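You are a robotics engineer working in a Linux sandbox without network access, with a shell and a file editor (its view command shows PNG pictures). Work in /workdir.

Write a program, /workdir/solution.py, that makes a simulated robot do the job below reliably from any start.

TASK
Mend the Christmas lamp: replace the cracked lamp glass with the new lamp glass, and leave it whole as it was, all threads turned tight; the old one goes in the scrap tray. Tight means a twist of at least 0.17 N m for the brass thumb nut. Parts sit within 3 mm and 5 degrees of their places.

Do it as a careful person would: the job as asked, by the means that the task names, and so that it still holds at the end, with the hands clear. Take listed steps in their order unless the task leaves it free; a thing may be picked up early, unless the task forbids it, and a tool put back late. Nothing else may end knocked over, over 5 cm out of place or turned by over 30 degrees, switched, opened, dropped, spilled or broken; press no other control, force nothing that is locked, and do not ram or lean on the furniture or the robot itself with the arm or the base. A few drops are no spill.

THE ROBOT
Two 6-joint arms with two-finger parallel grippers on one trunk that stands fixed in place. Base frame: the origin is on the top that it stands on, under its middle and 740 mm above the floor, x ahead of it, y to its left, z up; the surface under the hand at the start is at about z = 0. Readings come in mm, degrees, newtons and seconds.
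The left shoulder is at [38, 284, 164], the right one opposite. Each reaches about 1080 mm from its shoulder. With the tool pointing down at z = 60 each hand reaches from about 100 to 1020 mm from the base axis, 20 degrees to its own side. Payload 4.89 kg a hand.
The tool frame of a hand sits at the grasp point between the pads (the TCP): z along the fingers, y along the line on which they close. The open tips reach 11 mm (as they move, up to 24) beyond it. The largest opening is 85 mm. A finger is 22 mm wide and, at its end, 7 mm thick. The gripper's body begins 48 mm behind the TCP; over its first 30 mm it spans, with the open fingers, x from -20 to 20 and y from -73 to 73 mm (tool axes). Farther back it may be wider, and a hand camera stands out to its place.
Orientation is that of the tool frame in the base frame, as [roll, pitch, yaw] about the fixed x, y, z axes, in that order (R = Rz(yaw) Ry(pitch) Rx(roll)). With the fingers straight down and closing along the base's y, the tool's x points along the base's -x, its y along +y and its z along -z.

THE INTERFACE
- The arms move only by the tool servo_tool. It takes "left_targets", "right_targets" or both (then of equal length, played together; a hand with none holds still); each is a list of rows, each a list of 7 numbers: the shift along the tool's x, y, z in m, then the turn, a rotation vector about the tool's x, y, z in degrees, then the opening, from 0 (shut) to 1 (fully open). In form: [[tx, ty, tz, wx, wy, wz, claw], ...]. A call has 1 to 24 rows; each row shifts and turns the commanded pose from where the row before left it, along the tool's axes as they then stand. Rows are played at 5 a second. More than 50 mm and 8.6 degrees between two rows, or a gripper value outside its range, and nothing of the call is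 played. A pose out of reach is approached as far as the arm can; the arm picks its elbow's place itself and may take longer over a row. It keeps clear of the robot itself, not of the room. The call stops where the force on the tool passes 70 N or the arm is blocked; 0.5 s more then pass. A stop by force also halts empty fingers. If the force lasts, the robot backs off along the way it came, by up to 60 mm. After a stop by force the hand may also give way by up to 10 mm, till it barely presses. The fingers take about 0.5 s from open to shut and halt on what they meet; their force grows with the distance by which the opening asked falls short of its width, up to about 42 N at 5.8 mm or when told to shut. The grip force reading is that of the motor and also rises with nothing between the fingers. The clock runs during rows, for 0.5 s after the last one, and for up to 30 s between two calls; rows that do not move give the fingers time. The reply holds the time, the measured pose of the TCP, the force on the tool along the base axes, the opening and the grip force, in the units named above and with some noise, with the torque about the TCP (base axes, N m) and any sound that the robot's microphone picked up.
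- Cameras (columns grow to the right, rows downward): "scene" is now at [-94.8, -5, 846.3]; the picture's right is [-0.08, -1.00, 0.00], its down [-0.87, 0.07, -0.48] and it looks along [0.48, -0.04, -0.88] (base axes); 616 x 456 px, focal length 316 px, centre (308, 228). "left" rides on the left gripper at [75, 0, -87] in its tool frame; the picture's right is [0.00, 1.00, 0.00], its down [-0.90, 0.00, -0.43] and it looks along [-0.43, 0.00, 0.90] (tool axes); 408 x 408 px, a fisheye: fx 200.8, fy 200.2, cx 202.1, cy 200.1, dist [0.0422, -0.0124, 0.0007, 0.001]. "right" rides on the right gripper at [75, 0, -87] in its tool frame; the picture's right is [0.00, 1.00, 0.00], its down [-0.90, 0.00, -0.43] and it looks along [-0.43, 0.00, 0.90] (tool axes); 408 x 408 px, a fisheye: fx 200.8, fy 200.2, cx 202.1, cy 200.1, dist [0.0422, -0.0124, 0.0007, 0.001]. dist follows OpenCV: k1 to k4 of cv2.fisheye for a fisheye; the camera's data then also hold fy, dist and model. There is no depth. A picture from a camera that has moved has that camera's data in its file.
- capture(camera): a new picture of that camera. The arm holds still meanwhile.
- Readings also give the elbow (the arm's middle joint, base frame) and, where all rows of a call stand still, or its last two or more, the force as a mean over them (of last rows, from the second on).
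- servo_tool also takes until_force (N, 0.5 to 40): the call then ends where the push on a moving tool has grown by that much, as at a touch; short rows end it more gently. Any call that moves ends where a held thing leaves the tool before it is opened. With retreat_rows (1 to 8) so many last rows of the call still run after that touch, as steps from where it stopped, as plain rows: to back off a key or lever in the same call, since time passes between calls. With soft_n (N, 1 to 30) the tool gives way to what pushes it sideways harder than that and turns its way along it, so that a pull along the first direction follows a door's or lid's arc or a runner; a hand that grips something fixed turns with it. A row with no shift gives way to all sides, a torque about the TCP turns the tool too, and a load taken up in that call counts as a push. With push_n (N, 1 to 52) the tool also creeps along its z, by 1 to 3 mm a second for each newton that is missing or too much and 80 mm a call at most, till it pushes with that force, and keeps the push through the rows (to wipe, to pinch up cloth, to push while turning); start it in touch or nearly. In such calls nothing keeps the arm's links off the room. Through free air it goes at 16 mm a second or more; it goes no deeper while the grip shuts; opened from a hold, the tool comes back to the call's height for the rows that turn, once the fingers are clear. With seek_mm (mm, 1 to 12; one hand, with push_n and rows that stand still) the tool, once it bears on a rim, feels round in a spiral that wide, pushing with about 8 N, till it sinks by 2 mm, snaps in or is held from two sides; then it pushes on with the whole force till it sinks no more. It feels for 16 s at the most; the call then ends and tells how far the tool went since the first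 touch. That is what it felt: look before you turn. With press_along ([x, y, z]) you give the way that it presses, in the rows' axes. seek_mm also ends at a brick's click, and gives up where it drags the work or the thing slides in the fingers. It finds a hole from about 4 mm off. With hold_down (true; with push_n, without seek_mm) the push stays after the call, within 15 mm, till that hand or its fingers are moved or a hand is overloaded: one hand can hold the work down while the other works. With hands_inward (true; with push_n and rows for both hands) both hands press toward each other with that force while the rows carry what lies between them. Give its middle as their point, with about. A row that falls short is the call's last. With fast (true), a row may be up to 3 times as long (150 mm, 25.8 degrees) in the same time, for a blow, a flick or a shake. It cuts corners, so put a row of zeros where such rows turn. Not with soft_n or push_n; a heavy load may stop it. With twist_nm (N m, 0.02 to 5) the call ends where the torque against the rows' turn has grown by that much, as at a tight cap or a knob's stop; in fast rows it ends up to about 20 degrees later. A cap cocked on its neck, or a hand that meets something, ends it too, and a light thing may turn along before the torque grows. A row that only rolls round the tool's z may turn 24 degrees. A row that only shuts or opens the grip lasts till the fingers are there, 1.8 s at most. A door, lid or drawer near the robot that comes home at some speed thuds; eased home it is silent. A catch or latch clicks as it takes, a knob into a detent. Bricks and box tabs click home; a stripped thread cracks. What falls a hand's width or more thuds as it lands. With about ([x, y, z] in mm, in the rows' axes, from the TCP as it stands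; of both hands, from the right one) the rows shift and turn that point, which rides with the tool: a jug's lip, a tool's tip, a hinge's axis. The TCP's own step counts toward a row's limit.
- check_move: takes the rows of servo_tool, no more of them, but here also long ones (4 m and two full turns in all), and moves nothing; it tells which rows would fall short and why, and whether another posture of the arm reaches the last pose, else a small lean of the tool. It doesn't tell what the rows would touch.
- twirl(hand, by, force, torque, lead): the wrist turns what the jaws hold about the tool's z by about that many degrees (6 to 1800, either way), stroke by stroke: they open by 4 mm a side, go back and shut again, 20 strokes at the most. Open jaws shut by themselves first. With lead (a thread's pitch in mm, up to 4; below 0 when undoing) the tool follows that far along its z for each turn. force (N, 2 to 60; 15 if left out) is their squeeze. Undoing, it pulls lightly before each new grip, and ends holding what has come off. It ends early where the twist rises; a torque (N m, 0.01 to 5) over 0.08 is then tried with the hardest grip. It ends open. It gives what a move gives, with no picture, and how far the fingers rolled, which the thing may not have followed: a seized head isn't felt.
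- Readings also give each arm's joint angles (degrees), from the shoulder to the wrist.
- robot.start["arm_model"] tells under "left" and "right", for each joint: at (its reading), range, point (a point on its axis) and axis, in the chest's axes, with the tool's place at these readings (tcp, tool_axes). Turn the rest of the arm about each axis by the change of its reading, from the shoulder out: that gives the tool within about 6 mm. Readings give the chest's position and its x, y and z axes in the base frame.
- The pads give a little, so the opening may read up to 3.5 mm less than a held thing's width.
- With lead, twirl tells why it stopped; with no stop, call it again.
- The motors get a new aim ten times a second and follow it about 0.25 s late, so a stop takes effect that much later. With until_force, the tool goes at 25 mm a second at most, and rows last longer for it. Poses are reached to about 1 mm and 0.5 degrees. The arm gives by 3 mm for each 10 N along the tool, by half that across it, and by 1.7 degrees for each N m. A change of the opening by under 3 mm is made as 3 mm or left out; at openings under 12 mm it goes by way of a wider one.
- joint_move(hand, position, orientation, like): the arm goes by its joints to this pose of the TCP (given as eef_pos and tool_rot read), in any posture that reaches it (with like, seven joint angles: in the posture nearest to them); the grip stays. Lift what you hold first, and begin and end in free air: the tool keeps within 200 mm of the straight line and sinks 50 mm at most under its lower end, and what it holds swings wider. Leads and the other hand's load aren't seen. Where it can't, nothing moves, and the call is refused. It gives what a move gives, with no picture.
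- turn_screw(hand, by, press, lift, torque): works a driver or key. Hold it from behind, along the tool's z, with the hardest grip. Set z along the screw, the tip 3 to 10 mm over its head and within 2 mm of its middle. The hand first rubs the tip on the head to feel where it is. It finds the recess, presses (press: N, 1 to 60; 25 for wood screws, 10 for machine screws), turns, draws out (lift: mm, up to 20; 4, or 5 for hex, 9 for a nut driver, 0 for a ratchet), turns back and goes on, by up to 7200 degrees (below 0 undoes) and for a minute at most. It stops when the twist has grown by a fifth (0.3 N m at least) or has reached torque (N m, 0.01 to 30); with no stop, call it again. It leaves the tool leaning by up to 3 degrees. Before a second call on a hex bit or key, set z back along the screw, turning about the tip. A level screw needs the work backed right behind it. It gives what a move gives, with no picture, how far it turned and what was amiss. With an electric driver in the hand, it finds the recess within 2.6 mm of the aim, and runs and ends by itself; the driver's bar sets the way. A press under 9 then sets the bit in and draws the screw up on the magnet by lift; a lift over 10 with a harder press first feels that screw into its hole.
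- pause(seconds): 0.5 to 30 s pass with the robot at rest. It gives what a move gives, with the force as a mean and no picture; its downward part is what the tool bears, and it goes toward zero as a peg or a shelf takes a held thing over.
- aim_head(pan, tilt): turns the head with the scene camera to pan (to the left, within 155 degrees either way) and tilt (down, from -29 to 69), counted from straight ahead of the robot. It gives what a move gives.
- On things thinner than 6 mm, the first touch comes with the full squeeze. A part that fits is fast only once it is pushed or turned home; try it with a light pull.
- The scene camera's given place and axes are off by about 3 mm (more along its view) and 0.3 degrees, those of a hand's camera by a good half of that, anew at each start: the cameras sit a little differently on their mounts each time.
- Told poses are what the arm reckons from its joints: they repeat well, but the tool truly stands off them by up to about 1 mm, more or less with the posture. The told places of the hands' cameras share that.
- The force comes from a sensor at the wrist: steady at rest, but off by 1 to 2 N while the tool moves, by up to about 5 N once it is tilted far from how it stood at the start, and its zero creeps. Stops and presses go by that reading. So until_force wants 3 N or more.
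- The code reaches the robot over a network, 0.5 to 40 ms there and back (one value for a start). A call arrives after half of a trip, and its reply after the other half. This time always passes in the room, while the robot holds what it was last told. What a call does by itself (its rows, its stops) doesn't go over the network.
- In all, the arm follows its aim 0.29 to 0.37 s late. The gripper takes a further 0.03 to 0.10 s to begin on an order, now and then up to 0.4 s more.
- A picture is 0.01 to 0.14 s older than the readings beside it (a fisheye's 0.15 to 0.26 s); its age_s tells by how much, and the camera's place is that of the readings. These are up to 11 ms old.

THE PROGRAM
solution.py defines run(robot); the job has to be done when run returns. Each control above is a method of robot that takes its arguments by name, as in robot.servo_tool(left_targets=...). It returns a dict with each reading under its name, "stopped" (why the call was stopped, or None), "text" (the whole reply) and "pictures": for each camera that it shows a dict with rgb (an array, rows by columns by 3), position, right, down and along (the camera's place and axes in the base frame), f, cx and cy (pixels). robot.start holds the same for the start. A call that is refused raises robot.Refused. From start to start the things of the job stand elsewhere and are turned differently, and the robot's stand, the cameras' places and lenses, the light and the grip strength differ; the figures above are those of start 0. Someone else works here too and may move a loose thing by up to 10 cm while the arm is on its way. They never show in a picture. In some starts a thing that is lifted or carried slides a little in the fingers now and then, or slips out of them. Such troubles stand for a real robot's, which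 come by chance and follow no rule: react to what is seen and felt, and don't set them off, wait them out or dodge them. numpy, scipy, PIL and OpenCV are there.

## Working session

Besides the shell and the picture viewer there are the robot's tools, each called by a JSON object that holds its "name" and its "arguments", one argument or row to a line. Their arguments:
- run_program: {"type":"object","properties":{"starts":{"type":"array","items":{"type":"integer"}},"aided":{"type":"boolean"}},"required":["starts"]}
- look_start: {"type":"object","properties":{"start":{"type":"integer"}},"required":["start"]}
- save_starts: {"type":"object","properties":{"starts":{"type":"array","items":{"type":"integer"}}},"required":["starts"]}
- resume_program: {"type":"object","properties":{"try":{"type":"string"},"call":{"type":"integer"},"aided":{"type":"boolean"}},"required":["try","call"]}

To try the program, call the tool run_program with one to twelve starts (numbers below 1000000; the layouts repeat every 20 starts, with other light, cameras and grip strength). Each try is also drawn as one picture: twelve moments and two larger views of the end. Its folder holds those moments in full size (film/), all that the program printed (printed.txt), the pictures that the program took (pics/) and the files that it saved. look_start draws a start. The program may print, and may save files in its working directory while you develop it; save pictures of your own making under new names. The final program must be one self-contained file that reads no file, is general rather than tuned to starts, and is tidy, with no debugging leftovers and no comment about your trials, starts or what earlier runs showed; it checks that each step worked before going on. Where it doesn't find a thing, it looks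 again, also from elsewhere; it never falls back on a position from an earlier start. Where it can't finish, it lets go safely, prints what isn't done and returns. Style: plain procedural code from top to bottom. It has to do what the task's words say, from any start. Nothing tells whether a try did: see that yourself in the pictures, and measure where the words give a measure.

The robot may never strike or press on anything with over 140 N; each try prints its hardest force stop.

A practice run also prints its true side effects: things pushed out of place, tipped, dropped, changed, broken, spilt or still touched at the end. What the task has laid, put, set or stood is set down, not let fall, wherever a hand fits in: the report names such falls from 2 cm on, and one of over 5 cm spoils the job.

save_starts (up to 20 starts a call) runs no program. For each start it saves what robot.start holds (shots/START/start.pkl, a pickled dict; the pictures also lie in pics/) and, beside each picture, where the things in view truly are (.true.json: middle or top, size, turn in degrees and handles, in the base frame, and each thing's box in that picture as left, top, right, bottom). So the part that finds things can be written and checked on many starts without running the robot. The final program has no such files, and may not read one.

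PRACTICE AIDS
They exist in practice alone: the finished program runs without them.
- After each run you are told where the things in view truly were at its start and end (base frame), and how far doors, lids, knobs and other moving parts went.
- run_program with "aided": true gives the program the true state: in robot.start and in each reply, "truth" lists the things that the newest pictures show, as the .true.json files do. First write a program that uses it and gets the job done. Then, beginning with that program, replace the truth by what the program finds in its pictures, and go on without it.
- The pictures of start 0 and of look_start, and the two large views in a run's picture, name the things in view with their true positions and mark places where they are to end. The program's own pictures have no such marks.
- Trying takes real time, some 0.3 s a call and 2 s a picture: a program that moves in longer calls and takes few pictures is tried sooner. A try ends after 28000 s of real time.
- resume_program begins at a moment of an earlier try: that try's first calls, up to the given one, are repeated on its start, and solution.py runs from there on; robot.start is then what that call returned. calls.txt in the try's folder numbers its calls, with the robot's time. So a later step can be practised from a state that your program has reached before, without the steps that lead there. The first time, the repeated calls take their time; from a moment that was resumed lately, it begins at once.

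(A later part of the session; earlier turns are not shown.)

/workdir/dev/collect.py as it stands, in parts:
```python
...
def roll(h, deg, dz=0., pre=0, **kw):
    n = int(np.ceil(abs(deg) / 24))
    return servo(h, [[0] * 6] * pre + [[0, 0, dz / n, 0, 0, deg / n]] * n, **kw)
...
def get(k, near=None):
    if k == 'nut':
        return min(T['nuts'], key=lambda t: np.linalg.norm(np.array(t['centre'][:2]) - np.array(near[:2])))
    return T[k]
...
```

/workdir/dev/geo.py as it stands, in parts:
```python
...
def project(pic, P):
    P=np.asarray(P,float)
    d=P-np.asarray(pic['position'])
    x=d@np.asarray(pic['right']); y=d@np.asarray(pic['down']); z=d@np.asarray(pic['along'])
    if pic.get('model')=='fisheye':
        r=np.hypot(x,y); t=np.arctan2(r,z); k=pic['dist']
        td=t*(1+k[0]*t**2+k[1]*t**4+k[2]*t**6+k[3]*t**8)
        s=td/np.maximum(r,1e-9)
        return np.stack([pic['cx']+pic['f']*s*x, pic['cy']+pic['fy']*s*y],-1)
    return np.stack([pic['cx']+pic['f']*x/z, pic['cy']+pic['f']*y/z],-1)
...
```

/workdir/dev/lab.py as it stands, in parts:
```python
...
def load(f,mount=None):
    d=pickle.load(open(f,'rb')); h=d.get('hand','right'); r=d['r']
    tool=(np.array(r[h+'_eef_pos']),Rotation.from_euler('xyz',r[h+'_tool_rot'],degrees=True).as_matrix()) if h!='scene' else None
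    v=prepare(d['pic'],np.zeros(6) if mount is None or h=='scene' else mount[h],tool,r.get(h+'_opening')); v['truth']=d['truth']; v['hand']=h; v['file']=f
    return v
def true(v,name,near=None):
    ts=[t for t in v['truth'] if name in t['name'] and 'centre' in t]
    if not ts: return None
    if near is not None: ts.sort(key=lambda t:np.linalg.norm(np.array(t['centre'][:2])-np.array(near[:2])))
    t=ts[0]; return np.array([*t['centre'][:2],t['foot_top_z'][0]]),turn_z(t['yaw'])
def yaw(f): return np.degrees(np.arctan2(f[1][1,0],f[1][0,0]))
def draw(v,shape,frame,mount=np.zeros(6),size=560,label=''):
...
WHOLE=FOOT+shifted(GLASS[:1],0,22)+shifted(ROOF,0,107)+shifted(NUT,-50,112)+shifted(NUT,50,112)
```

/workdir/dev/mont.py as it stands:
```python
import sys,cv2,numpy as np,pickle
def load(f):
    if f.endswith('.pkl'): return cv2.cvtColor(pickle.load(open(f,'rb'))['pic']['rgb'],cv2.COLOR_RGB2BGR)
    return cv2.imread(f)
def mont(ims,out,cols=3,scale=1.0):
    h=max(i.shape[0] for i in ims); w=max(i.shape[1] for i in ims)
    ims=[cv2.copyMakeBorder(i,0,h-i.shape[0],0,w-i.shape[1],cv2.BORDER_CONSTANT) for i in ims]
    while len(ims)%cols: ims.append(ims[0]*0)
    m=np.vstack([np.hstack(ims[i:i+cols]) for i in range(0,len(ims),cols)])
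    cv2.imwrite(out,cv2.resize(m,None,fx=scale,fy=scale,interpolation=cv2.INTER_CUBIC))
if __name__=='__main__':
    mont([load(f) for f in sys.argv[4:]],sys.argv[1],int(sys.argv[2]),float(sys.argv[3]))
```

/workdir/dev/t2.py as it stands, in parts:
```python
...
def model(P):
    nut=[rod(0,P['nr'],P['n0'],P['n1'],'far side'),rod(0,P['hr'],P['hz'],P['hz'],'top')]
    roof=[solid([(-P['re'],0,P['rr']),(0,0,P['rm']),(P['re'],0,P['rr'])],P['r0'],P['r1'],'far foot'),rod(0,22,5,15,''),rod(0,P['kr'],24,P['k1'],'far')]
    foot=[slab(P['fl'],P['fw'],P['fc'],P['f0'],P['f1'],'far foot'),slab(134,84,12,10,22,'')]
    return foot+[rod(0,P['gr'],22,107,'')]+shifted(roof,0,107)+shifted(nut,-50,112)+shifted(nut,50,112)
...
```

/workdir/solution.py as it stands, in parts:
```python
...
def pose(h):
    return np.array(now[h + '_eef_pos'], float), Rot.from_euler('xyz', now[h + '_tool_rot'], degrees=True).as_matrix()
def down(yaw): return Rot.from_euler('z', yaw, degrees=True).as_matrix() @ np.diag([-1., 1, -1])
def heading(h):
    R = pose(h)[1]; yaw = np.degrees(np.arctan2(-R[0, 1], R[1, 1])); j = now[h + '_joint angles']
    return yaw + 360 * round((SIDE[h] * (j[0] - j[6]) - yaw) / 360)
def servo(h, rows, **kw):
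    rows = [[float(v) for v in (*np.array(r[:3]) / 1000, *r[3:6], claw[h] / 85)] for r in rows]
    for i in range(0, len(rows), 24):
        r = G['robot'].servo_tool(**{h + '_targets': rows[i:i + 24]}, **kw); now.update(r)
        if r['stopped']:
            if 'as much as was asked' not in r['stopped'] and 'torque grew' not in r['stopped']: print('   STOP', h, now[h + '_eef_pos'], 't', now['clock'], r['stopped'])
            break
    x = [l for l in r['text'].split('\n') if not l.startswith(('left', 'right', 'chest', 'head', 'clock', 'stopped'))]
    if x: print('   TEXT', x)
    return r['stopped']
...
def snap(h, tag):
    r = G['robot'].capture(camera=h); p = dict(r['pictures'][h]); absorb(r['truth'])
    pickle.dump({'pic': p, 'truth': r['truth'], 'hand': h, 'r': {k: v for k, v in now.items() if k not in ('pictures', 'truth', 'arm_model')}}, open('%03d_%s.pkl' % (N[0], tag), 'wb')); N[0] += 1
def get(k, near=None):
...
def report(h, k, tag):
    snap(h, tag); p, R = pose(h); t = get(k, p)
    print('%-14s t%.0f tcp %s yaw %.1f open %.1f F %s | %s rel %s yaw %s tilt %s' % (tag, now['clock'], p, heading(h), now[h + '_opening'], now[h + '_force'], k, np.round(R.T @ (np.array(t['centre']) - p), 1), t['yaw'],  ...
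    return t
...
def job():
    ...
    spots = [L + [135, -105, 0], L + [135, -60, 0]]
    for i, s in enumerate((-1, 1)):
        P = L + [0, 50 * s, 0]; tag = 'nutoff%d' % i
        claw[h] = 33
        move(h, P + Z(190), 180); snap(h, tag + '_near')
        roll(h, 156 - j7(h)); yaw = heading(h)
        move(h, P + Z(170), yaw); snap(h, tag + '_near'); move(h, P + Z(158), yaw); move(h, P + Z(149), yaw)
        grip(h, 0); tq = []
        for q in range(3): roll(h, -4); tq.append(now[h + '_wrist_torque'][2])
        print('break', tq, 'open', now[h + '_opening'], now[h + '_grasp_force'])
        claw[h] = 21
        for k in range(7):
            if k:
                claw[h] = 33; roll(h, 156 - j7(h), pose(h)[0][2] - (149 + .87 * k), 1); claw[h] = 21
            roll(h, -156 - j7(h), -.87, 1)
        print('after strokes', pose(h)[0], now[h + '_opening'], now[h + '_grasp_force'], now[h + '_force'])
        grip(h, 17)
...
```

```bash
cd /workdir; cat > dev/vis.py <<'E'
import cv2
import numpy as np
from scipy.ndimage import map_coordinates
from scipy.spatial.transform import Rotation

BOARD_TOP = 9.0
TURN = np.radians(np.arange(0, 360, 7.5))
RAYS = np.c_[np.cos(TURN), np.sin(TURN)]


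def solid(discs, low, high, edges):
    discs = np.array(discs, float)
    reach = discs[:, :2] @ RAYS.T + discs[:, 2:]
    outer = discs[reach.argmax(0)]
    corners = outer[:, :2] + outer[:, 2:] * RAYS
    corners = np.vstack([corners, corners[:1]])
    along = np.r_[0, np.cumsum(np.linalg.norm(np.diff(corners, axis=0), axis=1))]
    steps = np.linspace(0, along[-1], int(np.clip(along[-1] / 2.5, 16, 90)), endpoint=False)
    rim = np.c_[np.interp(steps, along, corners[:, 0]), np.interp(steps, along, corners[:, 1])]
    outward = (np.roll(rim, -1, 0) - np.roll(rim, 1, 0))[:, ::-1] * [1, -1]
    outward /= np.linalg.norm(outward, axis=1, keepdims=True)
    return dict(reach=reach.max(0), rim=rim, outward=outward, low=low, high=high, edges=edges)


def rod(x, radius, low, high, edges):
    return solid([(x, 0, radius)], low, high, edges)


def slab(length, width, corner, low, high, edges):
    discs = [(i * (length / 2 - corner), j * (width / 2 - corner), corner) for i in (-1, 1) for j in (-1, 1)]
    return solid(discs, low, high, edges)


def shifted(shape, x, z):
    return [dict(s, reach=s['reach'] + x * RAYS[:, 0], rim=s['rim'] + [x, 0], low=s['low'] + z, high=s['high'] + z)
            for s in shape]


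def band(s, offset, z, count=24):
    pick = np.linspace(0, len(s['rim']), count, endpoint=False).astype(int)
    return np.c_[s['rim'][pick] + offset * s['outward'][pick], np.full(count, z)]


NUT = [rod(0, 12.4, 4, 14, 'far side'), rod(0, 2.75, 15, 15, 'top')]
ROOF = [solid([(-49.4, 0, 16), (0, 0, 32.7), (49.4, 0, 16)], 2, 4.8, 'far foot'), rod(0, 22, 5, 15, ''),
        rod(0, 10.5, 24, 37.4, 'far')]
HOLES = [rod(x, 3.4, 5, 5, 'top') for x in (-50, 50)]
GLASS = [rod(0, 28, 0, 85, 'top foot side'), rod(0, 25, 85, 85, 'top')]
FOOT = [slab(146.4, 97.2, 20, 2, 10.5, 'far foot'), slab(134, 84, 12, 10, 22, '')]
POSTS = [rod(x, r, low, high, edges) for x in (-50, 50)
         for r, low, high, edges in ((3, 22, 104, 'side'), (7.5, 104, 107, 'top'), (3, 107, 122, 'far'))]
RING = [rod(0, 23.5, 22, 27, 'far foot'), rod(0, 14, 27, 69, '')]
TRAY = [slab(130, 130, 10, 0, 20, 'top')]
BOARD = [slab(660, 320, 2, -9, 0, '')]

LOOKS = {
    'nut': dict(tint='brass', step=4, yaws=[0], on=band(NUT[0], -4, 13, 12), off=band(NUT[0], 9, 9, 12)),
    'roof': dict(tint='green', step=7, yaws=range(0, 180, 15), on=band(ROOF[0], -6, 5), off=band(ROOF[0], 8, 3)),
    'glass': dict(tint='red', step=7, yaws=[0], on=np.vstack([band(GLASS[0], -5, z, 10) for z in (10, 45, 80)]),
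                  off=np.vstack([band(GLASS[0], 12, z, 10) for z in (0, 85)])),
    'lamp': dict(tint='green', step=9, yaws=range(0, 180, 15), on=band(FOOT[0], -10, 15), off=band(FOOT[0], 11, 8)),
    'tray': dict(tint='edge', step=6, yaws=range(0, 90, 10), on=band(TRAY[0], -3, 18, 32), off=band(TRAY[0], 16, 10, 32)),
    'board': dict(tint='grey', step=14, yaws=range(0, 180, 6), on=band(BOARD[0], -22, 0, 30), off=band(BOARD[0], 14, 0, 30)),
}


def turn_z(degrees):
    return Rotation.from_euler('z', degrees, degrees=True).as_matrix()


def nudge(frame, change):
    point, axes = frame
    return point + axes @ change[:3], axes @ Rotation.from_rotvec(change[3:6], degrees=True).as_matrix()


def placed(frame, points):
    return frame[0] + np.asarray(points, float) @ frame[1].T


def project(view, points, mount=np.zeros(6)):
    eye, axes = nudge(view['frame'], mount)
    x, y, z = np.moveaxis((points - eye) @ axes, -1, 0)
    if 'dist' in view:
        off = np.maximum(np.hypot(x, y), 1e-9)
        angle = np.arctan2(off, z)
        scale = angle * np.polyval([*view['dist'][::-1], 1], angle ** 2) / off
    else:
        scale = 1 / np.maximum(z, 1)
    return np.stack([view['cx'] + view['f'] * scale * x, view['cy'] + view.get('fy', view['f']) * scale * y], -1) - 0.5


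def sample(image, pixels):
    return map_coordinates(image, pixels.reshape(-1, 2).T[::-1], order=1).reshape(pixels.shape[:-1])


def blank(view, points):
    hull = cv2.convexHull(np.round(project(view, points)).astype(np.int32))
    cv2.fillConvexPoly(view['clear'], hull, 0)


def prepare(picture, mount=np.zeros(6), tool=None, opening=None, board=None):
    view = dict(picture)
    axes = Rotation.from_matrix(np.array([picture['right'], picture['down'], picture['along']]).T).as_matrix()
    view['frame'] = nudge((np.array(picture['position'], float), axes), mount)
    rgb = cv2.GaussianBlur(picture['rgb'].astype(np.float32), (0, 0), 0.6)
    view['clear'] = np.ones(rgb.shape[:2], np.float32)
    if tool is not None:
        rows, columns = np.indices(rgb.shape[:2])
        view['clear'][np.hypot(columns - view['cx'], rows - view['cy']) > 212] = 0
        half, tip = opening / 2, np.interp(opening, [0, 40, 60, 85], [25, 23, 20, 12])
        for x, inner, outer, back, front in ((12, half, half + 9, -15, tip), (14, half + 5, half + 16, -20, tip - 10),
                                             (19, half - 3, half + 35, -50, -14), (38, -40, 75, -75, -48)):
            for side in (-1, 1):
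                blank(view, placed(tool, [(i * x, side * y, z) for i in (-1, 1) for y in (inner, outer) for z in (back, front)]))
    ground = project(view, placed(board or (np.array([330, 0, BOARD_TOP]), turn_z(90)),
                                  [(x, y, 0) for x in range(-300, 301, 15) for y in range(-120, 121, 15)]))
    colours = np.stack([sample(rgb[..., k], ground) for k in range(3)], 1)[sample(view['clear'], ground) > 0.9]
    grey = np.median(colours[np.ptp(colours, axis=1) < 0.3 * colours.max(1)], axis=0)
    r, g, b = np.moveaxis(rgb / grey, -1, 0)
    light = (r + g + b) / 3
    view['layers'] = 0.7 * light, 1.2 * (r - g), 1.2 * (g - b)
    warm, yellow = (r - g) / (r + g + 0.15), (g - b) / (g + b + 0.15)
    tints = dict(green=(-warm - 0.03) / 0.08, red=(warm - 0.1 - 0.5 * np.maximum(yellow, 0)) / 0.1,
                 brass=np.minimum(yellow - 0.17, warm + 0.03) / 0.12, grey=(1.4 - light) / 0.2 - 12 * np.hypot(warm, yellow),
                 edge=cv2.morphologyEx(light, cv2.MORPH_GRADIENT, np.ones((3, 3))) / 0.25 - 0.2 - 12 * np.hypot(warm, yellow))
    view.update({name: np.clip(tint, 0, 1) for name, tint in tints.items()})
    return view


def match(view, kind, points, yaw):
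    looks, means = LOOKS[kind], []
    for probe in (looks['on'], looks['off']):
        pixels = project(view, points[:, None] + probe @ turn_z(yaw).T)
        clear = sample(view['clear'], pixels)
        means.append((sample(view[looks['tint']], pixels) * clear).sum(1) / np.maximum(clear.sum(1), 0.6 * len(probe)))
    return means[0] - means[1]


def square(reach, step):
    ticks = np.arange(-(reach // step), reach // step + 1) * step
    return np.array([(x, y, 0) for x in ticks for y in ticks], float)


def scan(view, kind, points):
    looks = LOOKS[kind]
    scores = np.array([match(view, kind, points, yaw) for yaw in looks['yaws']])
    best, found = scores.max(0), []
    while len(found) < 4 and best.max() > 0.2:
        k = best.argmax()
        best[np.linalg.norm(points - points[k], axis=1) < 5 * looks['step']] = 0
        near = points[k] + square(looks['step'], looks['step'] / 4)
        yaws = looks['yaws'][scores[:, k].argmax()] + (np.arange(-8, 9, 2) if len(looks['yaws']) > 1 else np.zeros(1))
        fine = np.array([match(view, kind, near, yaw) for yaw in yaws])
        share = np.exp((fine - fine.max()) / 0.02)
        share /= share.sum()
        found.append((fine.max(), (share.sum(0) @ near, turn_z(share.sum(1) @ yaws))))
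    return sorted(found, key=lambda f: -f[0])


def contour(shape, eye):
    points, tangents, tags = [], [], []
    for i, s in enumerate(shape):
        rim, flat = s['rim'], np.zeros(len(s['rim']))
        facing = ((eye[:2] - rim) * s['outward']).sum(1)
        for name, keep, z in (('top', flat == 0, s['high']), ('far', facing <= 0, s['high']), ('foot', facing > 0, s['low'])):
            if name in s['edges']:
                points.append(np.c_[rim, flat + z][keep])
                tangents.append(np.c_[-s['outward'][:, 1], s['outward'][:, 0], flat][keep]); tags += [(i, name)] * keep.sum()
        if 'side' in s['edges']:
            heights = np.arange(s['low'] + 2, s['high'] - 1, 4.0)
            for k in np.nonzero(facing * np.roll(facing, 1) < 0)[0]:
                graze = rim[k] + facing[k] / (facing[k] - facing[k - 1]) * (rim[k - 1] - rim[k])
                points.append(np.c_[np.tile(graze, (len(heights), 1)), heights])
                tangents.append(np.tile([0, 0, np.sign(facing[k])], (len(heights), 1))); tags += [(i, 'side')] * len(heights)
    points, tangents = np.vstack(points), np.vstack(tangents)
    seen = np.ones(len(points), bool)
    for s in shape:
        for z in np.linspace(s['low'], s['high'], 2 + int((s['high'] - s['low']) / 6)):
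            share = (z - points[:, 2]) / (eye[2] - points[:, 2])
            crossing = points[:, :2] + share[:, None] * (eye[:2] - points[:, :2])
            seen &= (share < 0.002) | ((crossing @ RAYS.T - s['reach']).max(1) > -0.4)
    contour.tags = [t for t, k in zip(tags, seen) if k]
    return points[seen], tangents[seen]


def edges(view, shape, frame, mount, span):
    points, tangents = contour(shape, (nudge(view['frame'], mount)[0] - frame[0]) @ frame[1])
    pixels = project(view, placed(frame, points), mount)
    clear = sample(view['clear'], pixels) > 0.9
    edges.tags = [t for t, k in zip(contour.tags, clear) if k]
    points, tangents, pixels = points[clear], tangents[clear], pixels[clear]
    way = project(view, placed(frame, points + 0.1 * tangents), mount) - pixels
    normals = way[:, ::-1] * [-1, 1] / np.linalg.norm(way, axis=1, keepdims=True)
    steps = np.arange(-span - 1.25, span + 1.26, 0.25)
    profile = np.array([sample(layer, pixels[:, None] + steps[:, None] * normals[:, None]) for layer in view['layers']])
    slope = np.linalg.norm(profile[..., 8:] - profile[..., :-8], axis=0)
    steps, inner = steps[5:-5], slope[:, 1:-1]
    peaks = (inner >= slope[:, :-2]) & (inner > slope[:, 2:])
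    best = (inner * peaks * np.exp(-0.5 * (steps / span) ** 2)).argmax(1)
    rows = np.arange(len(points))
    weight = np.clip((inner[rows, best] - 0.03) / 0.12, 0, 1) * peaks[rows, best]
    return points, normals, pixels + steps[best, None] * normals, weight


def fit(views, shape, frame, spread, spans=(5, 3.5, 2.5, 2, 2)):
    spread = np.r_[spread, np.zeros(12 - len(spread))]
    free = np.nonzero(spread)[0]
    change = np.zeros(12)
    for span in spans:
        found = [edges(view, shape, nudge(frame, change), change[6:], span) for view in views]
        weight = np.concatenate([f[3] for f in found])
        if len(weight) < 12:
            return frame, 0.0, change[6:]

        def misses(change):
            return np.concatenate([((project(view, placed(nudge(frame, change), points), change[6:]) - pixels) * normals).sum(1)
                                   for view, (points, normals, pixels, _) in zip(views, found)])
        miss = misses(change)
        slopes = np.array([(misses(change + 0.01 * np.eye(12)[k]) - miss) / 0.01 for k in free]).T
        step = np.zeros(len(free))
        for _ in range(6):
            trust = weight / (1 + ((miss + slopes @ step) / (0.25 * span)) ** 2)
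            step = -np.linalg.solve(slopes.T @ (slopes * trust[:, None]) + np.diag(spread[free] ** -2.0),
                                    slopes.T @ (trust * miss) + change[free] / spread[free] ** 2)
        change[free] += step
    fit.last = found, miss + slopes @ step
    return nudge(frame, change), float(np.mean((abs(miss + slopes @ step) < 1) & (weight > 0.2))), change[6:]
E
sed -i 's/^WHOLE=.*/WHOLE=FOOT+shifted([dict(GLASS[0],edges="")],0,22)+shifted(ROOF,0,107)+shifted(NUT,-50,112)+shifted(NUT,50,112)/' dev/lab.py
cat > dev/t3.py <<'E'
from lab import *
import time,json
ims=[]
for s in range(20):
    st=pickle.load(open('shots/%d/start.pkl'%s,'rb')); v=prepare(st['pictures']['scene']); v['truth']=json.load(open('shots/%d/pics/000_scene.true.json'%s))['things']
    t0=time.time(); out='%2d'%s
    L=true(v,'roof')[0]*[1,1,0]+[0,0,9]
    pts=np.array([330,0,9])+square(170,14); f=scan(v,'board',pts); B=f[0][1]
    out+=' board %.2f %s %.0f (2nd %.2f)'%(f[0][0],(B[0]-L-[30,0,0])[:2].round(0),yaw(B),f[1][0] if len(f)>1 else 0)
    v2=prepare(st['pictures']['scene'],board=B); v2['truth']=v['truth']; v=v2
    for kind,T in (('lamp',L),('tray',L+[60,-220,0]),('glass',true(v,'new')[0])):
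        g=square(340,LOOKS[kind]['step']); g=g[abs(g[:,1])<160]
        f=scan(v,kind,placed(B,g))
        out+=' | %s '%kind+' '.join('%.2f %s'%(a,(b[0]-T)[:2].round(0)) for a,b in f[:2])+' y%.0f'%yaw(f[0][1])
    print(out,'%.1fs'%(time.time()-t0))
    if s in (1,4): ims+=[cv2.cvtColor((v[k][150:350,120:480]*255).astype(np.uint8),cv2.COLOR_GRAY2BGR) for k in ('green','red','brass','grey','edge')]
for f in ('runs/011_start6/071_nuton0_grip.pkl','runs/011_start6/050_new_grip.pkl','runs/011_start6/008_cal_right.pkl','runs/011_start6/030_roofoff_grip.pkl','runs/011_start6/070_nuton0_near.pkl'):
    v=load(f); im=cv2.cvtColor(v['rgb'],cv2.COLOR_RGB2BGR); im[...,2]=np.where(v['clear']>.5,im[...,2],im[...,2]//2+100); ims.append(im[150:350,24:384])
mont(ims,'pics/m.png',5)
E
python3 dev/t3.py
```

```text
 0 board 1.00 [-4.  5.] 90 (2nd 0.67) | lamp 0.90 [-4.  4.] 0.35 [ 13. -36.] y91 | tray 0.90 [-4.  3.] 0.40 [-5. 31.] y-0 | glass 0.78 [-3.  5.] 0.45 [-28.  -8.] y0 0.6s
 1 board 0.90 [ 3. -4.] 90 (2nd 0.58) | lamp 0.90 [-3. -4.] 0.34 [ 29. -30.] y89 | tray 0.93 [ 0. -3.] 0.49 [ 56. 474.] y0 | glass 0.76 [ 1. -3.] 0.38 [-27. -15.] y0 0.5s
 2 board 0.96 [-5.  2.] 90 (2nd 0.62) | lamp 0.90 [-12.   1.] 0.34 [83.  7.] y87 | tray 0.81 [-8.  2.] 0.48 [ -9. -35.] y-1 | glass 0.77 [-6.  3.] 0.39 [31. 20.] y0 0.5s
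 3 board 0.97 [ 3. -1.] 90 (2nd 0.70) | lamp 0.88 [3. 0.] 0.34 [99. -3.] y89 | tray 0.95 [ 3. -0.] 0.54 [  4. -38.] y1 | glass 0.79 [4. 3.] 0.46 [-23. -10.] y0 0.5s
 4 board 0.83 [-8. -1.] 90 (2nd 0.56) | lamp 0.91 [-10.  -1.] 0.45 [-115. -247.] y92 | tray 0.93 [-5. -1.] 0.51 [ -4. -36.] y0 | glass 0.76 [-6. -4.] 0.44 [15. 11.] y0 0.6s
 5 board 0.93 [3. 4.] 90 (2nd 0.69) | lamp 0.88 [0. 4.] 0.36 [ 27. -21.] y91 | tray 0.95 [-2.  4.] 0.50 [ -2. -33.] y0 | glass 0.79 [3. 6.] 0.49 [-24.  -6.] y0 0.6s
 6 board 0.97 [-2.  8.] 91 (2nd 0.70) | lamp 0.88 [-2.  4.] 0.32 [98.  1.] y91 | tray 0.95 [2. 3.] 0.48 [  2. -32.] y0 | glass 0.79 [-7.  3.] 0.45 [22. 17.] y0 0.6s
 7 board 0.94 [-6. -4.] 90 (2nd 0.67) | lamp 0.86 [-7. -2.] 0.35 [92.  2.] y89 | tray 0.95 [-8. -0.] 0.55 [ -9. -37.] y-1 | glass 0.78 [-8. -5.] 0.43 [21.  8.] y0 0.6s
 8 board 0.92 [ 5. -1.] 90 (2nd 0.67) | lamp 0.86 [ 2. -0.] 0.43 [19. 29.] y93 | tray 0.96 [1. 1.] 0.59 [  1. -35.] y-0 | glass 0.78 [ 5. -2.] 0.42 [-24. -11.] y0 0.6s
 9 board 0.87 [-3.  5.] 90 (2nd 0.57) | lamp 0.88 [-7.  1.] 0.45 [-110. -246.] y90 | tray 0.93 [-3.  3.] 0.59 [ -2. -32.] y1 | glass 0.77 [-2.  0.] 0.45 [26.  7.] y0 0.6s
10 board 0.94 [-9. -0.] 90 (2nd 0.65) | lamp 0.90 [-13.   2.] 0.41 [ 6. 31.] y93 | tray 0.92 [-12.   2.] 0.46 [-13. -33.] y-1 | glass 0.79 [-13.   0.] 0.46 [-40. -10.] y0 0.6s
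11 board 0.90 [-2.  4.] 90 (2nd 0.57) | lamp 0.88 [-8.  4.] 0.35 [ 26. -27.] y90 | tray 0.96 [-4.  4.] 0.58 [ -4. -33.] y-1 | glass 0.77 [-5.  2.] 0.45 [20. 12.] y0 0.6s
12 board 0.93 [-1.  9.] 90 (2nd 0.60) | lamp 0.89 [-6.  4.] 0.37 [-8. 38.] y90 | tray 0.93 [-1.  7.] 0.45 [ -2. -29.] y-0 | glass 0.73 [-3.  6.] 0.45 [27. 17.] y0 0.5s
13 board 0.99 [7. 2.] 90 (2nd 0.65) | lamp 0.88 [8. 1.] 0.35 [ 32. -70.] y89 | tray 0.92 [ 6. -1.] 0.56 [  5. -36.] y-1 | glass 0.78 [6. 2.] 0.44 [32. 13.] y0 0.5s
14 board 0.93 [-0. -6.] 90 (2nd 0.59) | lamp 0.89 [-6. -7.] 0.33 [ 27. -30.] y87 | tray 0.94 [-2. -5.] 0.54 [ -2. -42.] y-0 | glass 0.78 [-1. -5.] 0.41 [-29. -17.] y0 0.5s
15 board 0.97 [3. 1.] 90 (2nd 0.68) | lamp 0.90 [ 2. -1.] 0.34 [ 19. -73.] y91 | tray 0.89 [ 3. -2.] 0.43 [  3. -37.] y0 | glass 0.79 [-1. -2.] 0.45 [26. 10.] y0 0.5s
16 board 0.93 [-1. -1.] 91 (2nd 0.61) | lamp 0.86 [-4. -2.] 0.41 [23. 18.] y91 | tray 0.94 [-2. -0.] 0.54 [ -1. -35.] y-0 | glass 0.80 [-5. -4.] 0.48 [-33. -14.] y0 0.5s
17 board 0.97 [8. 1.] 90 (2nd 0.62) | lamp 0.93 [2. 0.] 0.36 [ -1. -46.] y88 | tray 0.88 [6. 1.] 0.38 [  6. -34.] y-0 | glass 0.76 [6. 2.] 0.39 [40. 19.] y0 0.5s
18 board 1.00 [-3.  4.] 90 (2nd 0.68) | lamp 0.89 [-3.  4.] 0.33 [-19. 100.] y91 | tray 0.94 [-4.  4.] 0.57 [ -4. -31.] y-0 | glass 0.80 [-1.  4.] 0.43 [-29.  -4.] y0 0.6s
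19 board 0.99 [-9. -1.] 90 (2nd 0.67) | lamp 0.90 [-11.  -0.] 0.33 [89.  3.] y91 | tray 0.91 [-11.   3.] 0.47 [-11. -36.] y-0 | glass 0.77 [-11.  -4.] 0.44 [16.  8.] y0 0.6s
```

View /workdir/pics/m.png

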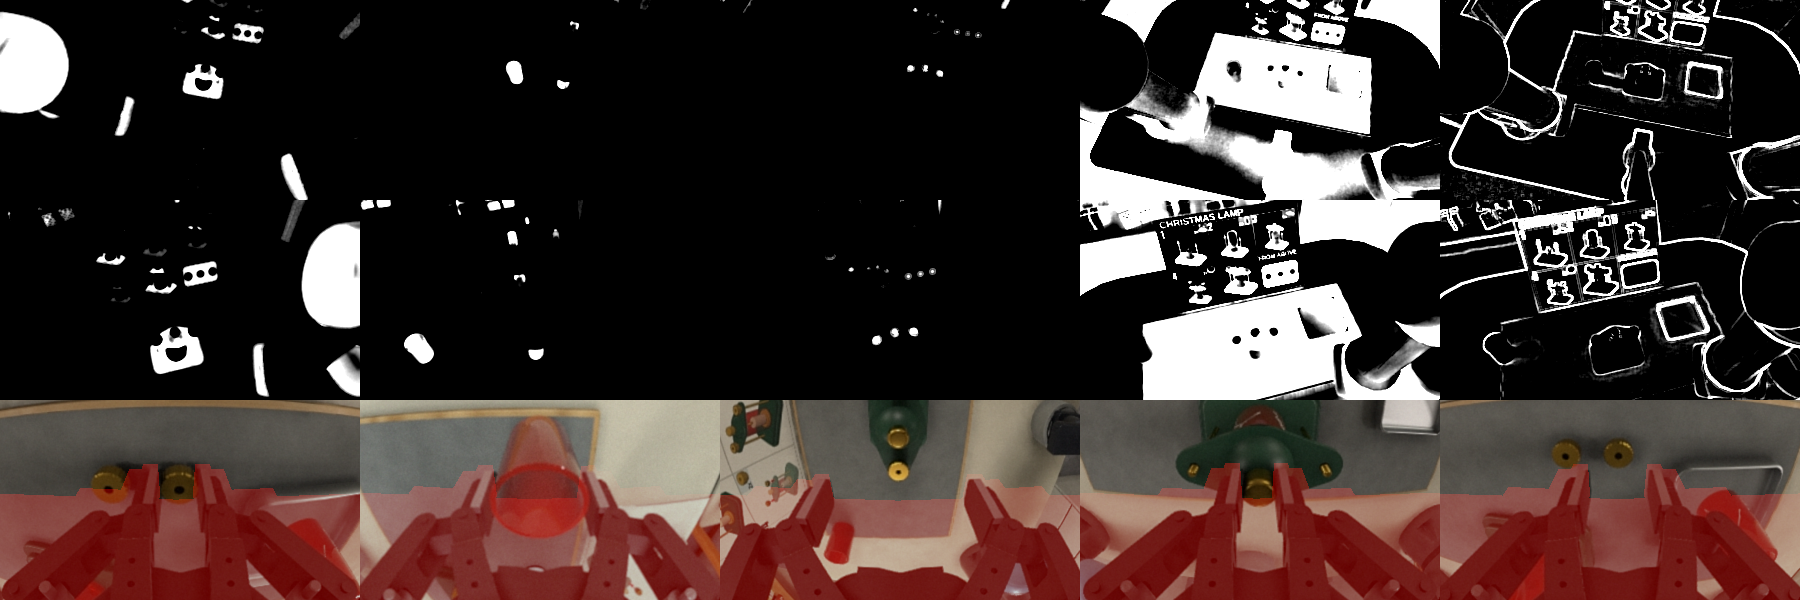

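```bash
cd /workdir; python3 - <<'E'
s=open('dev/vis.py').read()
s=s.replace("""((12, half, half + 9, -15, tip), (14, half + 5, half + 16, -20, tip - 10),
                                             (19, half - 3, half + 35, -50, -14), (38, -40, 75, -75, -48))""","""((12, half, half + 9, -15, tip), (10, half + 5, half + 18, -20, tip - 12),
                                             (15, half + 2, half + 35, -50, -22), (22, 0, 45, -80, -48))""")
open('dev/vis.py','w').write(s)
E
cat > dev/t4.py <<'E'
from lab import *
import time,collections
S=(0,1,3,5,6,7,8,10)
g=lambda s,p:sorted(glob.glob('runs/011_start%d/*_%s.pkl'%(s,p)))
M={};LP={}
for s in S:
    M[s]={}
    for h in ('left','right'):
        vs=[load(f) for f in g(s,'cal_'+h)]
        fr,q,m=fit(vs,WHOLE,true(vs[0],'foot'),[5,5,.5,0,0,3,2,2,2,.2,.2,.2],(6,4,3,2.5,2,2,2)); M[s][h]=m; LP[s,h]=fr
pickle.dump((M,LP),open('dev/mounts.pkl','wb'))
print(np.mean([M[s][h] for s in S for h in M[s]],0))
ims=[]
for s in S:
    out='%2d'%s
    for f in g(s,'cal_right')+g(s,'nutoff0_near'):
        v=load(f,M[s]); fr,q,_=fit([v],WHOLE,LP[s,'right'],[5,5,.3,0,0,3]); out+=' %s %.1f'%((fr[0]-LP[s,'right'][0])[:2].round(1),yaw(fr)-yaw(LP[s,'right']))
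    print(out)
for s in S:
    out='%2d'%s
    for f in g(s,'nuton0_far')[:1]+g(s,'nuton0_near')[:1]+g(s,'nuton0_grip')[:1]+g(s,'nutoff0_left'):
        v=load(f,M[s]); T=true(v,'nut',v['tool'][0] if 'tool' in v else pickle.load(open(f,'rb'))['r']['right_eef_pos'])
        c=scan(v,'nut',T[0]+square(30,4))
        if not c: out+=' none'; continue
        fr,q,_=fit([v],NUT,c[0][1],[5,5,.3]); out+=' | %.2f %s q%.2f'%(c[0][0],(fr[0]-T[0])[:2].round(1),q)
        if s==6: ims.append(draw(v,NUT,fr,size=380))
    print(out)
for f in ('runs/011_start6/071_nuton0_grip.pkl','runs/011_start6/050_new_grip.pkl','runs/011_start6/008_cal_right.pkl','runs/011_start6/030_roofoff_grip.pkl'):
    v=load(f); im=cv2.cvtColor(v['rgb'],cv2.COLOR_RGB2BGR); im[...,2]=np.where(v['clear']>.5,im[...,2],im[...,2]//2+100); ims.append(im[28:408,14:394])
mont(ims,'pics/m.png',4)
E
python3 dev/t4.py
```

```text
[-0.09 -0.37 -1.14 -0.02 -0.01 -0.  ]
 0 [0.1 0.2] -0.3 [ 0.  -0.1] 0.0 [-0.   0.1] -0.0 [-0.1  0. ] 0.1 [0.1 0.1] 0.0 [ 0.  -0.1] -0.0
 1 [0.1 0.1] -0.5 [-0.1 -0.1] 0.2 [0.2 0.1] 0.0 [-0.1 -0.1] 0.1 [ 0.3 -0.3] -0.2 [ 0.3 -0.2] -0.2
 3 [ 0.  -0.1] -0.4 [0. 0.] 0.1 [-0.  -0.1] -0.1 [0.  0.1] 0.2 [ 0.2 -0.1] -0.0 [0.1 0.1] -0.2
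 5 [0.1 0. ] -0.4 [-0.  -0.2] 0.1 [-0. -0.] 0.1 [-0.1  0.1] 0.0 [0.1 0.1] -0.3 [-0.4 -0.4] -0.3
 6 [0.1 0. ] -0.5 [0.1 0.1] 0.3 [ 0.1 -0.1] 0.2 [-0.1 -0. ] 0.1 [ 0.4 -1.1] -0.4 [0.1 0.1] -0.2
 7 [0.4 0. ] -0.5 [-0.2 -0.2] 0.1 [0.1 0.5] 0.1 [-0. -0.] 0.2 [ 0.2 -0.1] -0.1 [ 0.3 -0.1] -0.1
 8 [-0.  0.] -0.4 [-0. -0.] 0.2 [-0.  -0.1] -0.0 [-0.  0.] 0.1 [-0.4  0.1] -0.0 [-0.1 -0.1] -0.2
10 [ 0.1 -0. ] -0.9 [ 0.  -0.1] 0.2 [ 0.1 -0. ] 0.3 [-0.   0.1] 0.1 [-0.3 -2. ] -0.2 [0.3 0.5] -0.3
 0 | 1.00 [ 0.9 -1.2] q1.00 | 1.00 [ 0.1 -0.8] q1.00 | 1.00 [-0.3  0.1] q0.96 | 1.00 [-0.8 -0.7] q0.97
 1 | 1.00 [ 1.8 -1.1] q1.00 | 1.00 [ 0.3 -0.4] q1.00 | 1.00 [ 0.  -0.8] q1.00 | 1.00 [-0.3 -0.6] q1.00
 3 | 1.00 [ 1.7 -1.3] q1.00 | 1.00 [ 0.7 -0.4] q1.00 | 1.00 [-0.7 -0.5] q0.97 | 1.00 [-0.6 -0.6] q1.00
 5 | 1.00 [ 2.6 -0.6] q1.00 | 1.00 [0.7 0.4] q1.00 | 1.00 [-0.4  0.3] q1.00 | 1.00 [-0.3  0.2] q1.00
 6 | 1.00 [ 2.8 -1.5] q1.00 | 1.00 [ 1.3 -0.3] q0.97 | 1.00 [-0.  -0.7] q1.00 | 1.00 [-0.8 -0.7] q1.00
 7 | 1.00 [ 1.5 -0.6] q1.00 | 1.00 [0.8 0.1] q1.00 | 1.00 [-0.2  1.2] q0.96 | 1.00 [-0.8 -0.2] q1.00
 8 | 1.00 [ 2.3 -0.7] q1.00 | 1.00 [1.  0.2] q1.00 | 1.00 [0.5 0. ] q1.00 | 1.00 [0.1 0.1] q1.00
10 | 1.00 [-1.1 -1.6] q1.00
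```

View /workdir/pics/m.png

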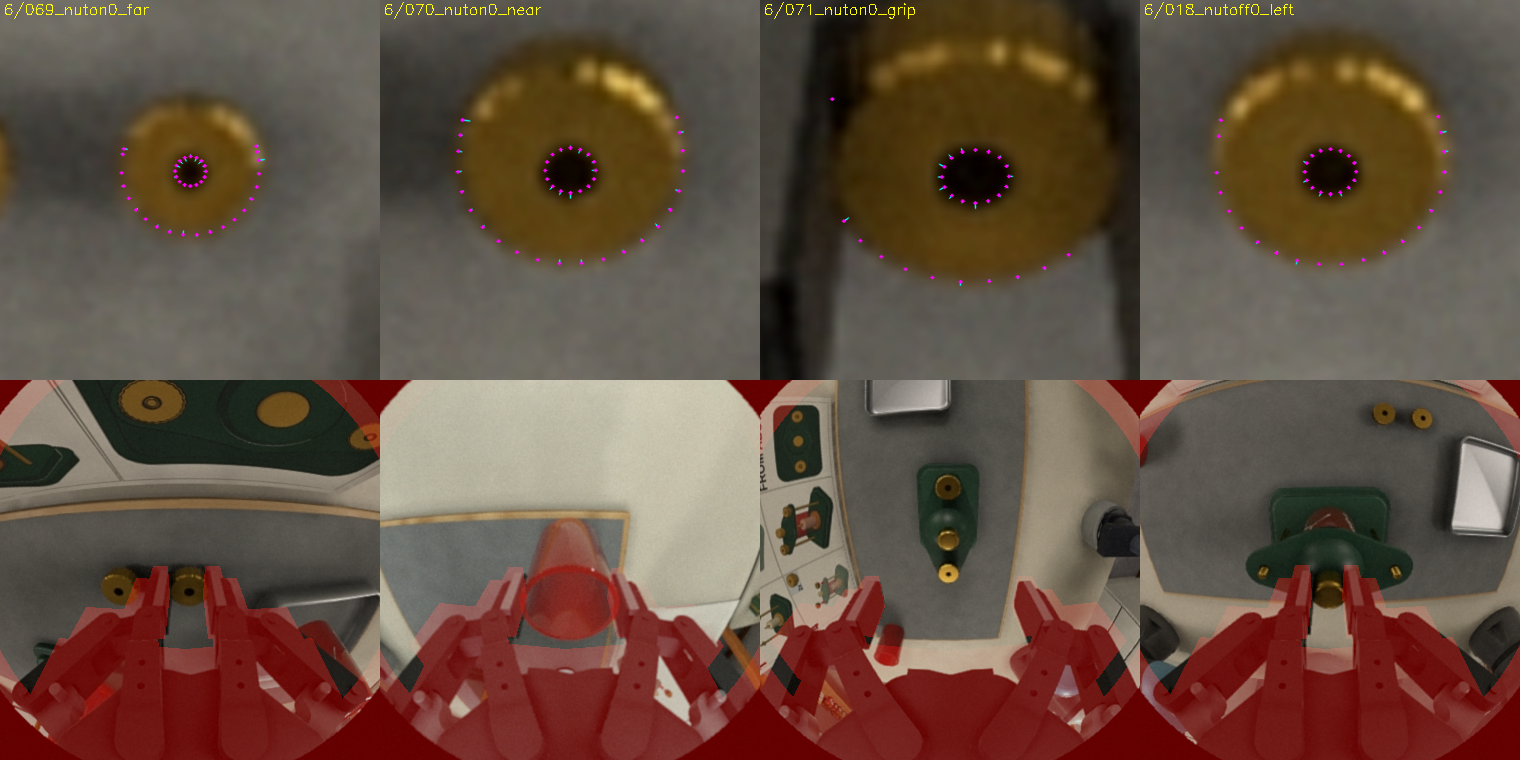

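```bash
cd /workdir; cat > dev/core.py <<'E'
"""Mends the Christmas lamp: nuts and roof off, cracked glass into the tray, new glass in, roof and nuts back on.

Lengths are in mm and angles in degrees. A frame is a pair (origin, axes) in the robot's base frame;
a thing's origin is the middle of its underside, and the lamp's x axis runs through its two posts.
"""
import cv2
import numpy as np
from scipy.ndimage import map_coordinates
from scipy.spatial.transform import Rotation


# ---------------------------------------------------------------- geometry

UP = np.array([0.0, 0.0, 1.0])
FINGERS_DOWN = np.diag([-1.0, 1.0, -1.0])
RAYS = np.array([(np.cos(a), np.sin(a)) for a in np.radians(np.arange(0, 360, 7.5))])


def rotation(x=0.0, y=0.0, z=0.0):
    return Rotation.from_rotvec([x, y, z], degrees=True).as_matrix()


def yaw_of(axes):
    return np.degrees(np.arctan2(-axes[0, 1], axes[1, 1]))


def tilt_of(axes):
    return np.degrees(np.arccos(min(abs(axes[2, 2]), 1.0)))


def wrapped(angle, period=360):
    return (angle + period / 2) % period - period / 2


def placed(frame, points):
    return frame[0] + np.asarray(points, float) @ frame[1].T


def joined(frame, inner):
    return placed(frame, inner[0]), frame[1] @ inner[1]


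def inverse(frame):
    return -frame[0] @ frame[1], frame[1].T


def nudged(frame, change):
    return joined(frame, (change[:3], rotation(*change[3:6])))


def raised(frame, height):
    return frame[0] + height * UP, frame[1]


def apart(a, b):
    return np.linalg.norm((a[0] - b[0])[:2])


def square(reach, step):
    ticks = np.arange(-(reach // step), reach // step + 1) * step
    return np.array([(x, y, 0) for x in ticks for y in ticks], float)


def solid(discs, low, high, edges=''):
    """An upright prism over the hull of some discs (x, y, radius); edges names those that show well in pictures."""
    discs = np.array(discs, float)
    reach = discs[:, :2] @ RAYS.T + discs[:, 2:]
    outer = discs[reach.argmax(0)]
    corners = (outer[:, :2] + outer[:, 2:] * RAYS)[[*range(len(RAYS)), 0]]
    along = np.r_[0, np.cumsum(np.linalg.norm(np.diff(corners, axis=0), axis=1))]
    steps = np.linspace(0, along[-1], int(np.clip(along[-1] / 2.5, 16, 90)), endpoint=False)
    rim = np.c_[np.interp(steps, along, corners[:, 0]), np.interp(steps, along, corners[:, 1])]
    outward = (np.roll(rim, -1, 0) - np.roll(rim, 1, 0))[:, ::-1] * [1, -1]
    outward /= np.linalg.norm(outward, axis=1, keepdims=True)
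    return dict(reach=reach.max(0), rim=rim, outward=outward, low=low, high=high, edges=edges)


def rod(x, radius, low, high, edges=''):
    return solid([(x, 0, radius)], low, high, edges)


def slab(length, width, corner, low, high, edges=''):
    discs = [(i * (length / 2 - corner), j * (width / 2 - corner), corner) for i in (-1, 1) for j in (-1, 1)]
    return solid(discs, low, high, edges)


def shifted(shape, x, z):
    return [dict(s, reach=s['reach'] + x * RAYS[:, 0], rim=s['rim'] + [x, 0], low=s['low'] + z, high=s['high'] + z)
            for s in shape]


def band(s, offset, heights, count):
    """Points round a solid, so far outside its rim."""
    pick = np.linspace(0, len(s['rim']), count, endpoint=False).astype(int)
    return np.vstack([np.c_[s['rim'][pick] + offset * s['outward'][pick], np.full(count, z)] for z in heights])


def outside(s, points):
    """How far points lie outside a solid, seen from above."""
    return (points[..., :2] @ RAYS.T - s['reach']).max(-1)


# ---------------------------------------------------------------- the things and their measures

BOARD_TOP = 9.0
POSTS = (-50, 50)
THREAD_TURNS = 6      # of 1 mm each
TIGHT = 0.26          # N m; well over the 0.17 asked, for the wrist's reading is noisy

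NUT = [rod(0, 12.4, 4, 14, 'far side'), rod(0, 2.75, 15, 15, 'top')]
ROOF = [solid([(-49.4, 0, 16), (0, 0, 32.7), (49.4, 0, 16)], 2, 4.8, 'far foot'), rod(0, 22, 5, 15),
        rod(0, 10.5, 24, 37.4, 'far')]
GLASS = [rod(0, 28, 0, 85, 'top foot side'), rod(0, 25, 85, 85, 'top')]
FOOT = [slab(146.4, 97.2, 20, 2, 10.5, 'far foot'), slab(134, 84, 12, 10, 22),
        rod(0, 23.5, 22, 27, 'far foot'), rod(0, 14, 27, 69)]
FOOT += [s for x in POSTS for s in (rod(x, 3, 22, 104), rod(x, 7.5, 104, 107, 'top'), rod(x, 3, 107, 122, 'far'))]
TRAY = [slab(130, 130, 10, 0, 20, 'top')]
BOARD = [slab(660, 320, 2, -9, 0)]

# tint, on, off: the colour that marks a kind of thing, and points that should and should not show it.
# grasp: the TCP's height over a part's underside; width, wide, tight: the opening on it, round it and asked to hold it.
KINDS = {
    'nut': dict(shape=NUT, tint='brass', on=band(NUT[0], -4, [13], 12), off=band(NUT[0], 9, [9], 12), step=4, period=0,
                grasp=28, width=24.5, wide=38, tight=17),
    'roof': dict(shape=ROOF, tint='green', on=band(ROOF[0], -6, [5], 24), off=band(ROOF[0], 8, [3], 24), step=7, period=180,
                 grasp=46, width=22, wide=42, tight=14),
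    'glass': dict(shape=GLASS, tint='red', on=band(GLASS[0], -2, [10, 45, 85], 10), off=band(GLASS[0], 12, [0, 85], 10),
                  step=7, period=0, grasp=81, width=56, wide=85, tight=51),
    'lamp': dict(shape=FOOT, tint='green', on=band(FOOT[0], -10, [15], 24), off=band(FOOT[0], 11, [8], 24), step=9, period=180),
    'tray': dict(shape=TRAY, tint='edge', on=band(TRAY[0], -3, [18], 32), off=band(TRAY[0], 16, [10], 32), step=6, period=90),
    'board': dict(shape=BOARD, tint='grey', on=band(BOARD[0], -22, [0], 30), off=band(BOARD[0], 14, [0], 30), step=14, period=180),
}
# The parts' places on the lamp: along its x, and over its underside.
SEATS = {'first nut': (POSTS[0], 112), 'second nut': (POSTS[1], 112), 'roof': (0, 107),
         'cracked glass': (0, 22), 'new glass': (0, 22)}
SIDE = {'right': 1, 'left': -1}

robot = None
now = {}          # the latest readings
claw = {}         # hand: the opening asked of it
mount = {}        # hand: how its camera really sits, against where it is said to
where = {}        # thing: its frame when last seen or set down
fitted = set()    # the parts that are on the lamp
held = {}         # hand: (part, the part's frame in the tool's)


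class Unfinished(Exception):
    """A step cannot be done."""


class Dropped(Exception):
    """The part has left the fingers."""


def kind_of(name):
    return KINDS[name.split()[-1]]


def seat_of(name):
    x, z = SEATS[name]
    return joined(where['lamp'], (np.array([x, 0.0, z]), np.eye(3)))


def shape_of(name):
    """A thing's solids; the lamp's take in the parts that are on it."""
    shape = list(kind_of(name)['shape'])
    for part in sorted(fitted) if name == 'lamp' else ():
        solids = shifted(kind_of(part)['shape'], *SEATS[part])
        shape += [dict(s, edges='') for s in solids] if 'glass' in part else solids
    return shape


def standing(but=()):
    """The things that stand about by themselves."""
    in_hand = [name for name, _ in held.values()]
    return [name for name in where if name not in ('board', *fitted, *in_hand, *but)]


# ---------------------------------------------------------------- pictures

def project(view, points, shift=np.zeros(6)):
    eye, axes = nudged(view['frame'], shift)
    x, y, z = np.moveaxis((points - eye) @ axes, -1, 0)
    if view.get('model') == 'fisheye':
        off = np.maximum(np.hypot(x, y), 1e-9)
        angle = np.arctan2(off, z)
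        scale = angle * np.polyval([*view['dist'][::-1], 1], angle ** 2) / off
    else:
        scale = 1 / np.maximum(z, 1)
    return np.stack([view['cx'] + view['f'] * scale * x, view['cy'] + view.get('fy', view['f']) * scale * y], -1) - 0.5


def sample(image, pixels):
    return map_coordinates(image, pixels.reshape(-1, 2).T[::-1], order=1).reshape(pixels.shape[:-1])


def masked(view, bodies):
    """The view without what some convex bodies, each given by points, cover."""
    clear = view['clear'].copy()
    for points in bodies:
        cv2.fillConvexPoly(clear, cv2.convexHull(np.round(project(view, points)).astype(np.int32)), 0)
    return dict(view, clear=clear)


def bodies_of(shape, frame):
    return [placed(frame, band(s, 1.5, [s['low'], s['high']], 16)) for s in shape]


def gripper_boxes(opening):
    """The corners of the fingers, their links and the palm, in the tool's frame."""
    half, tip = opening / 2, np.interp(opening, [0, 40, 60, 85], [25, 23, 20, 12])
    boxes = ((12, half, half + 9, -15, tip), (10, half + 5, half + 18, -20, tip - 12),
             (15, half + 2, half + 35, -50, -22), (22, 0, 45, -80, -48))
    return np.array([[(i * x, side * y, z) for i in (-1, 1) for y in (inner, outer) for z in (back, front)]
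                     for x, inner, outer, back, front in boxes for side in (-1, 1)])


def prepare(picture, hand=None):
    """A view: a picture with its camera's frame, its usable pixels and its colours, balanced on the board's grey."""
    axes = Rotation.from_matrix(np.array([picture['right'], picture['down'], picture['along']]).T).as_matrix()
    rgb = cv2.GaussianBlur(picture['rgb'].astype(np.float32), (0, 0), 0.6)
    view = dict(picture, frame=(np.array(picture['position'], float), axes), clear=np.ones(rgb.shape[:2], np.float32))
    if hand:
        rows, columns = np.indices(rgb.shape[:2])
        view['clear'][np.hypot(columns - view['cx'], rows - view['cy']) > 212] = 0
        view['frame'] = nudged(view['frame'], mount[hand])
        view = masked(view, placed(tool_of(hand), gripper_boxes(now[hand + '_opening'])))
    board = where.get('board', (np.array([330, 0, BOARD_TOP]), rotation(z=90)))
    ground = project(view, placed(board, square(300, 15) * [1, 0.45, 0]))
    colours = np.stack([sample(rgb[..., k], ground) for k in range(3)], 1)[sample(view['clear'], ground) > 0.9]
    greys = colours[np.ptp(colours, axis=1) < 0.3 * colours.max(1)]
    r, g, b = np.moveaxis(rgb / (np.median(greys, axis=0) if len(greys) > 20 else rgb.mean()), -1, 0)
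    light, warm, yellow = (r + g + b) / 3, (r - g) / (r + g + 0.15), (g - b) / (g + b + 0.15)
    coloured = 12 * np.hypot(warm, yellow)
    tints = dict(green=(-warm - 0.03) / 0.08, red=(warm - 0.1 - 0.5 * np.maximum(yellow, 0)) / 0.1,
                 brass=np.minimum(yellow - 0.17, warm + 0.03) / 0.12, grey=(1.4 - light) / 0.2 - coloured,
                 edge=cv2.morphologyEx(light, cv2.MORPH_GRADIENT, np.ones((3, 3))) / 0.25 - 0.2 - coloured)
    view.update({name: np.clip(tint, 0, 1) for name, tint in tints.items()})
    view['layers'] = 0.7 * light, 1.2 * (r - g), 1.2 * (g - b)
    return view


def share(view, tint, points):
    """How much of a tint each set of points shows; hidden points count against it once they are many."""
    pixels = project(view, points)
    clear = sample(view['clear'], pixels)
    return (sample(view[tint], pixels) * clear).sum(-1) / np.maximum(clear.sum(-1), 0.6 * clear.shape[-1])


def match(view, kind, points, yaws):
    """For each yaw and point, how well the colours fit a thing of that kind standing there."""
    return np.array([share(view, kind['tint'], points[:, None] + kind['on'] @ rotation(z=yaw).T)
                     - share(view, kind['tint'], points[:, None] + kind['off'] @ rotation(z=yaw).T) for yaw in yaws])


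def scan(view, kind, points):
    """The frames, near some of the points, at which the colours fit a kind of thing; the best comes first."""
    yaws = np.arange(0, kind['period'] or 1, 10)
    scores = match(view, kind, points, yaws)
    best, found = scores.max(0), []
    while len(found) < 5 and best.max() > 0.35:
        k = best.argmax()
        best[np.linalg.norm(points - points[k], axis=1) < 5 * kind['step']] = 0
        near = points[k] + square(kind['step'], kind['step'] / 4)
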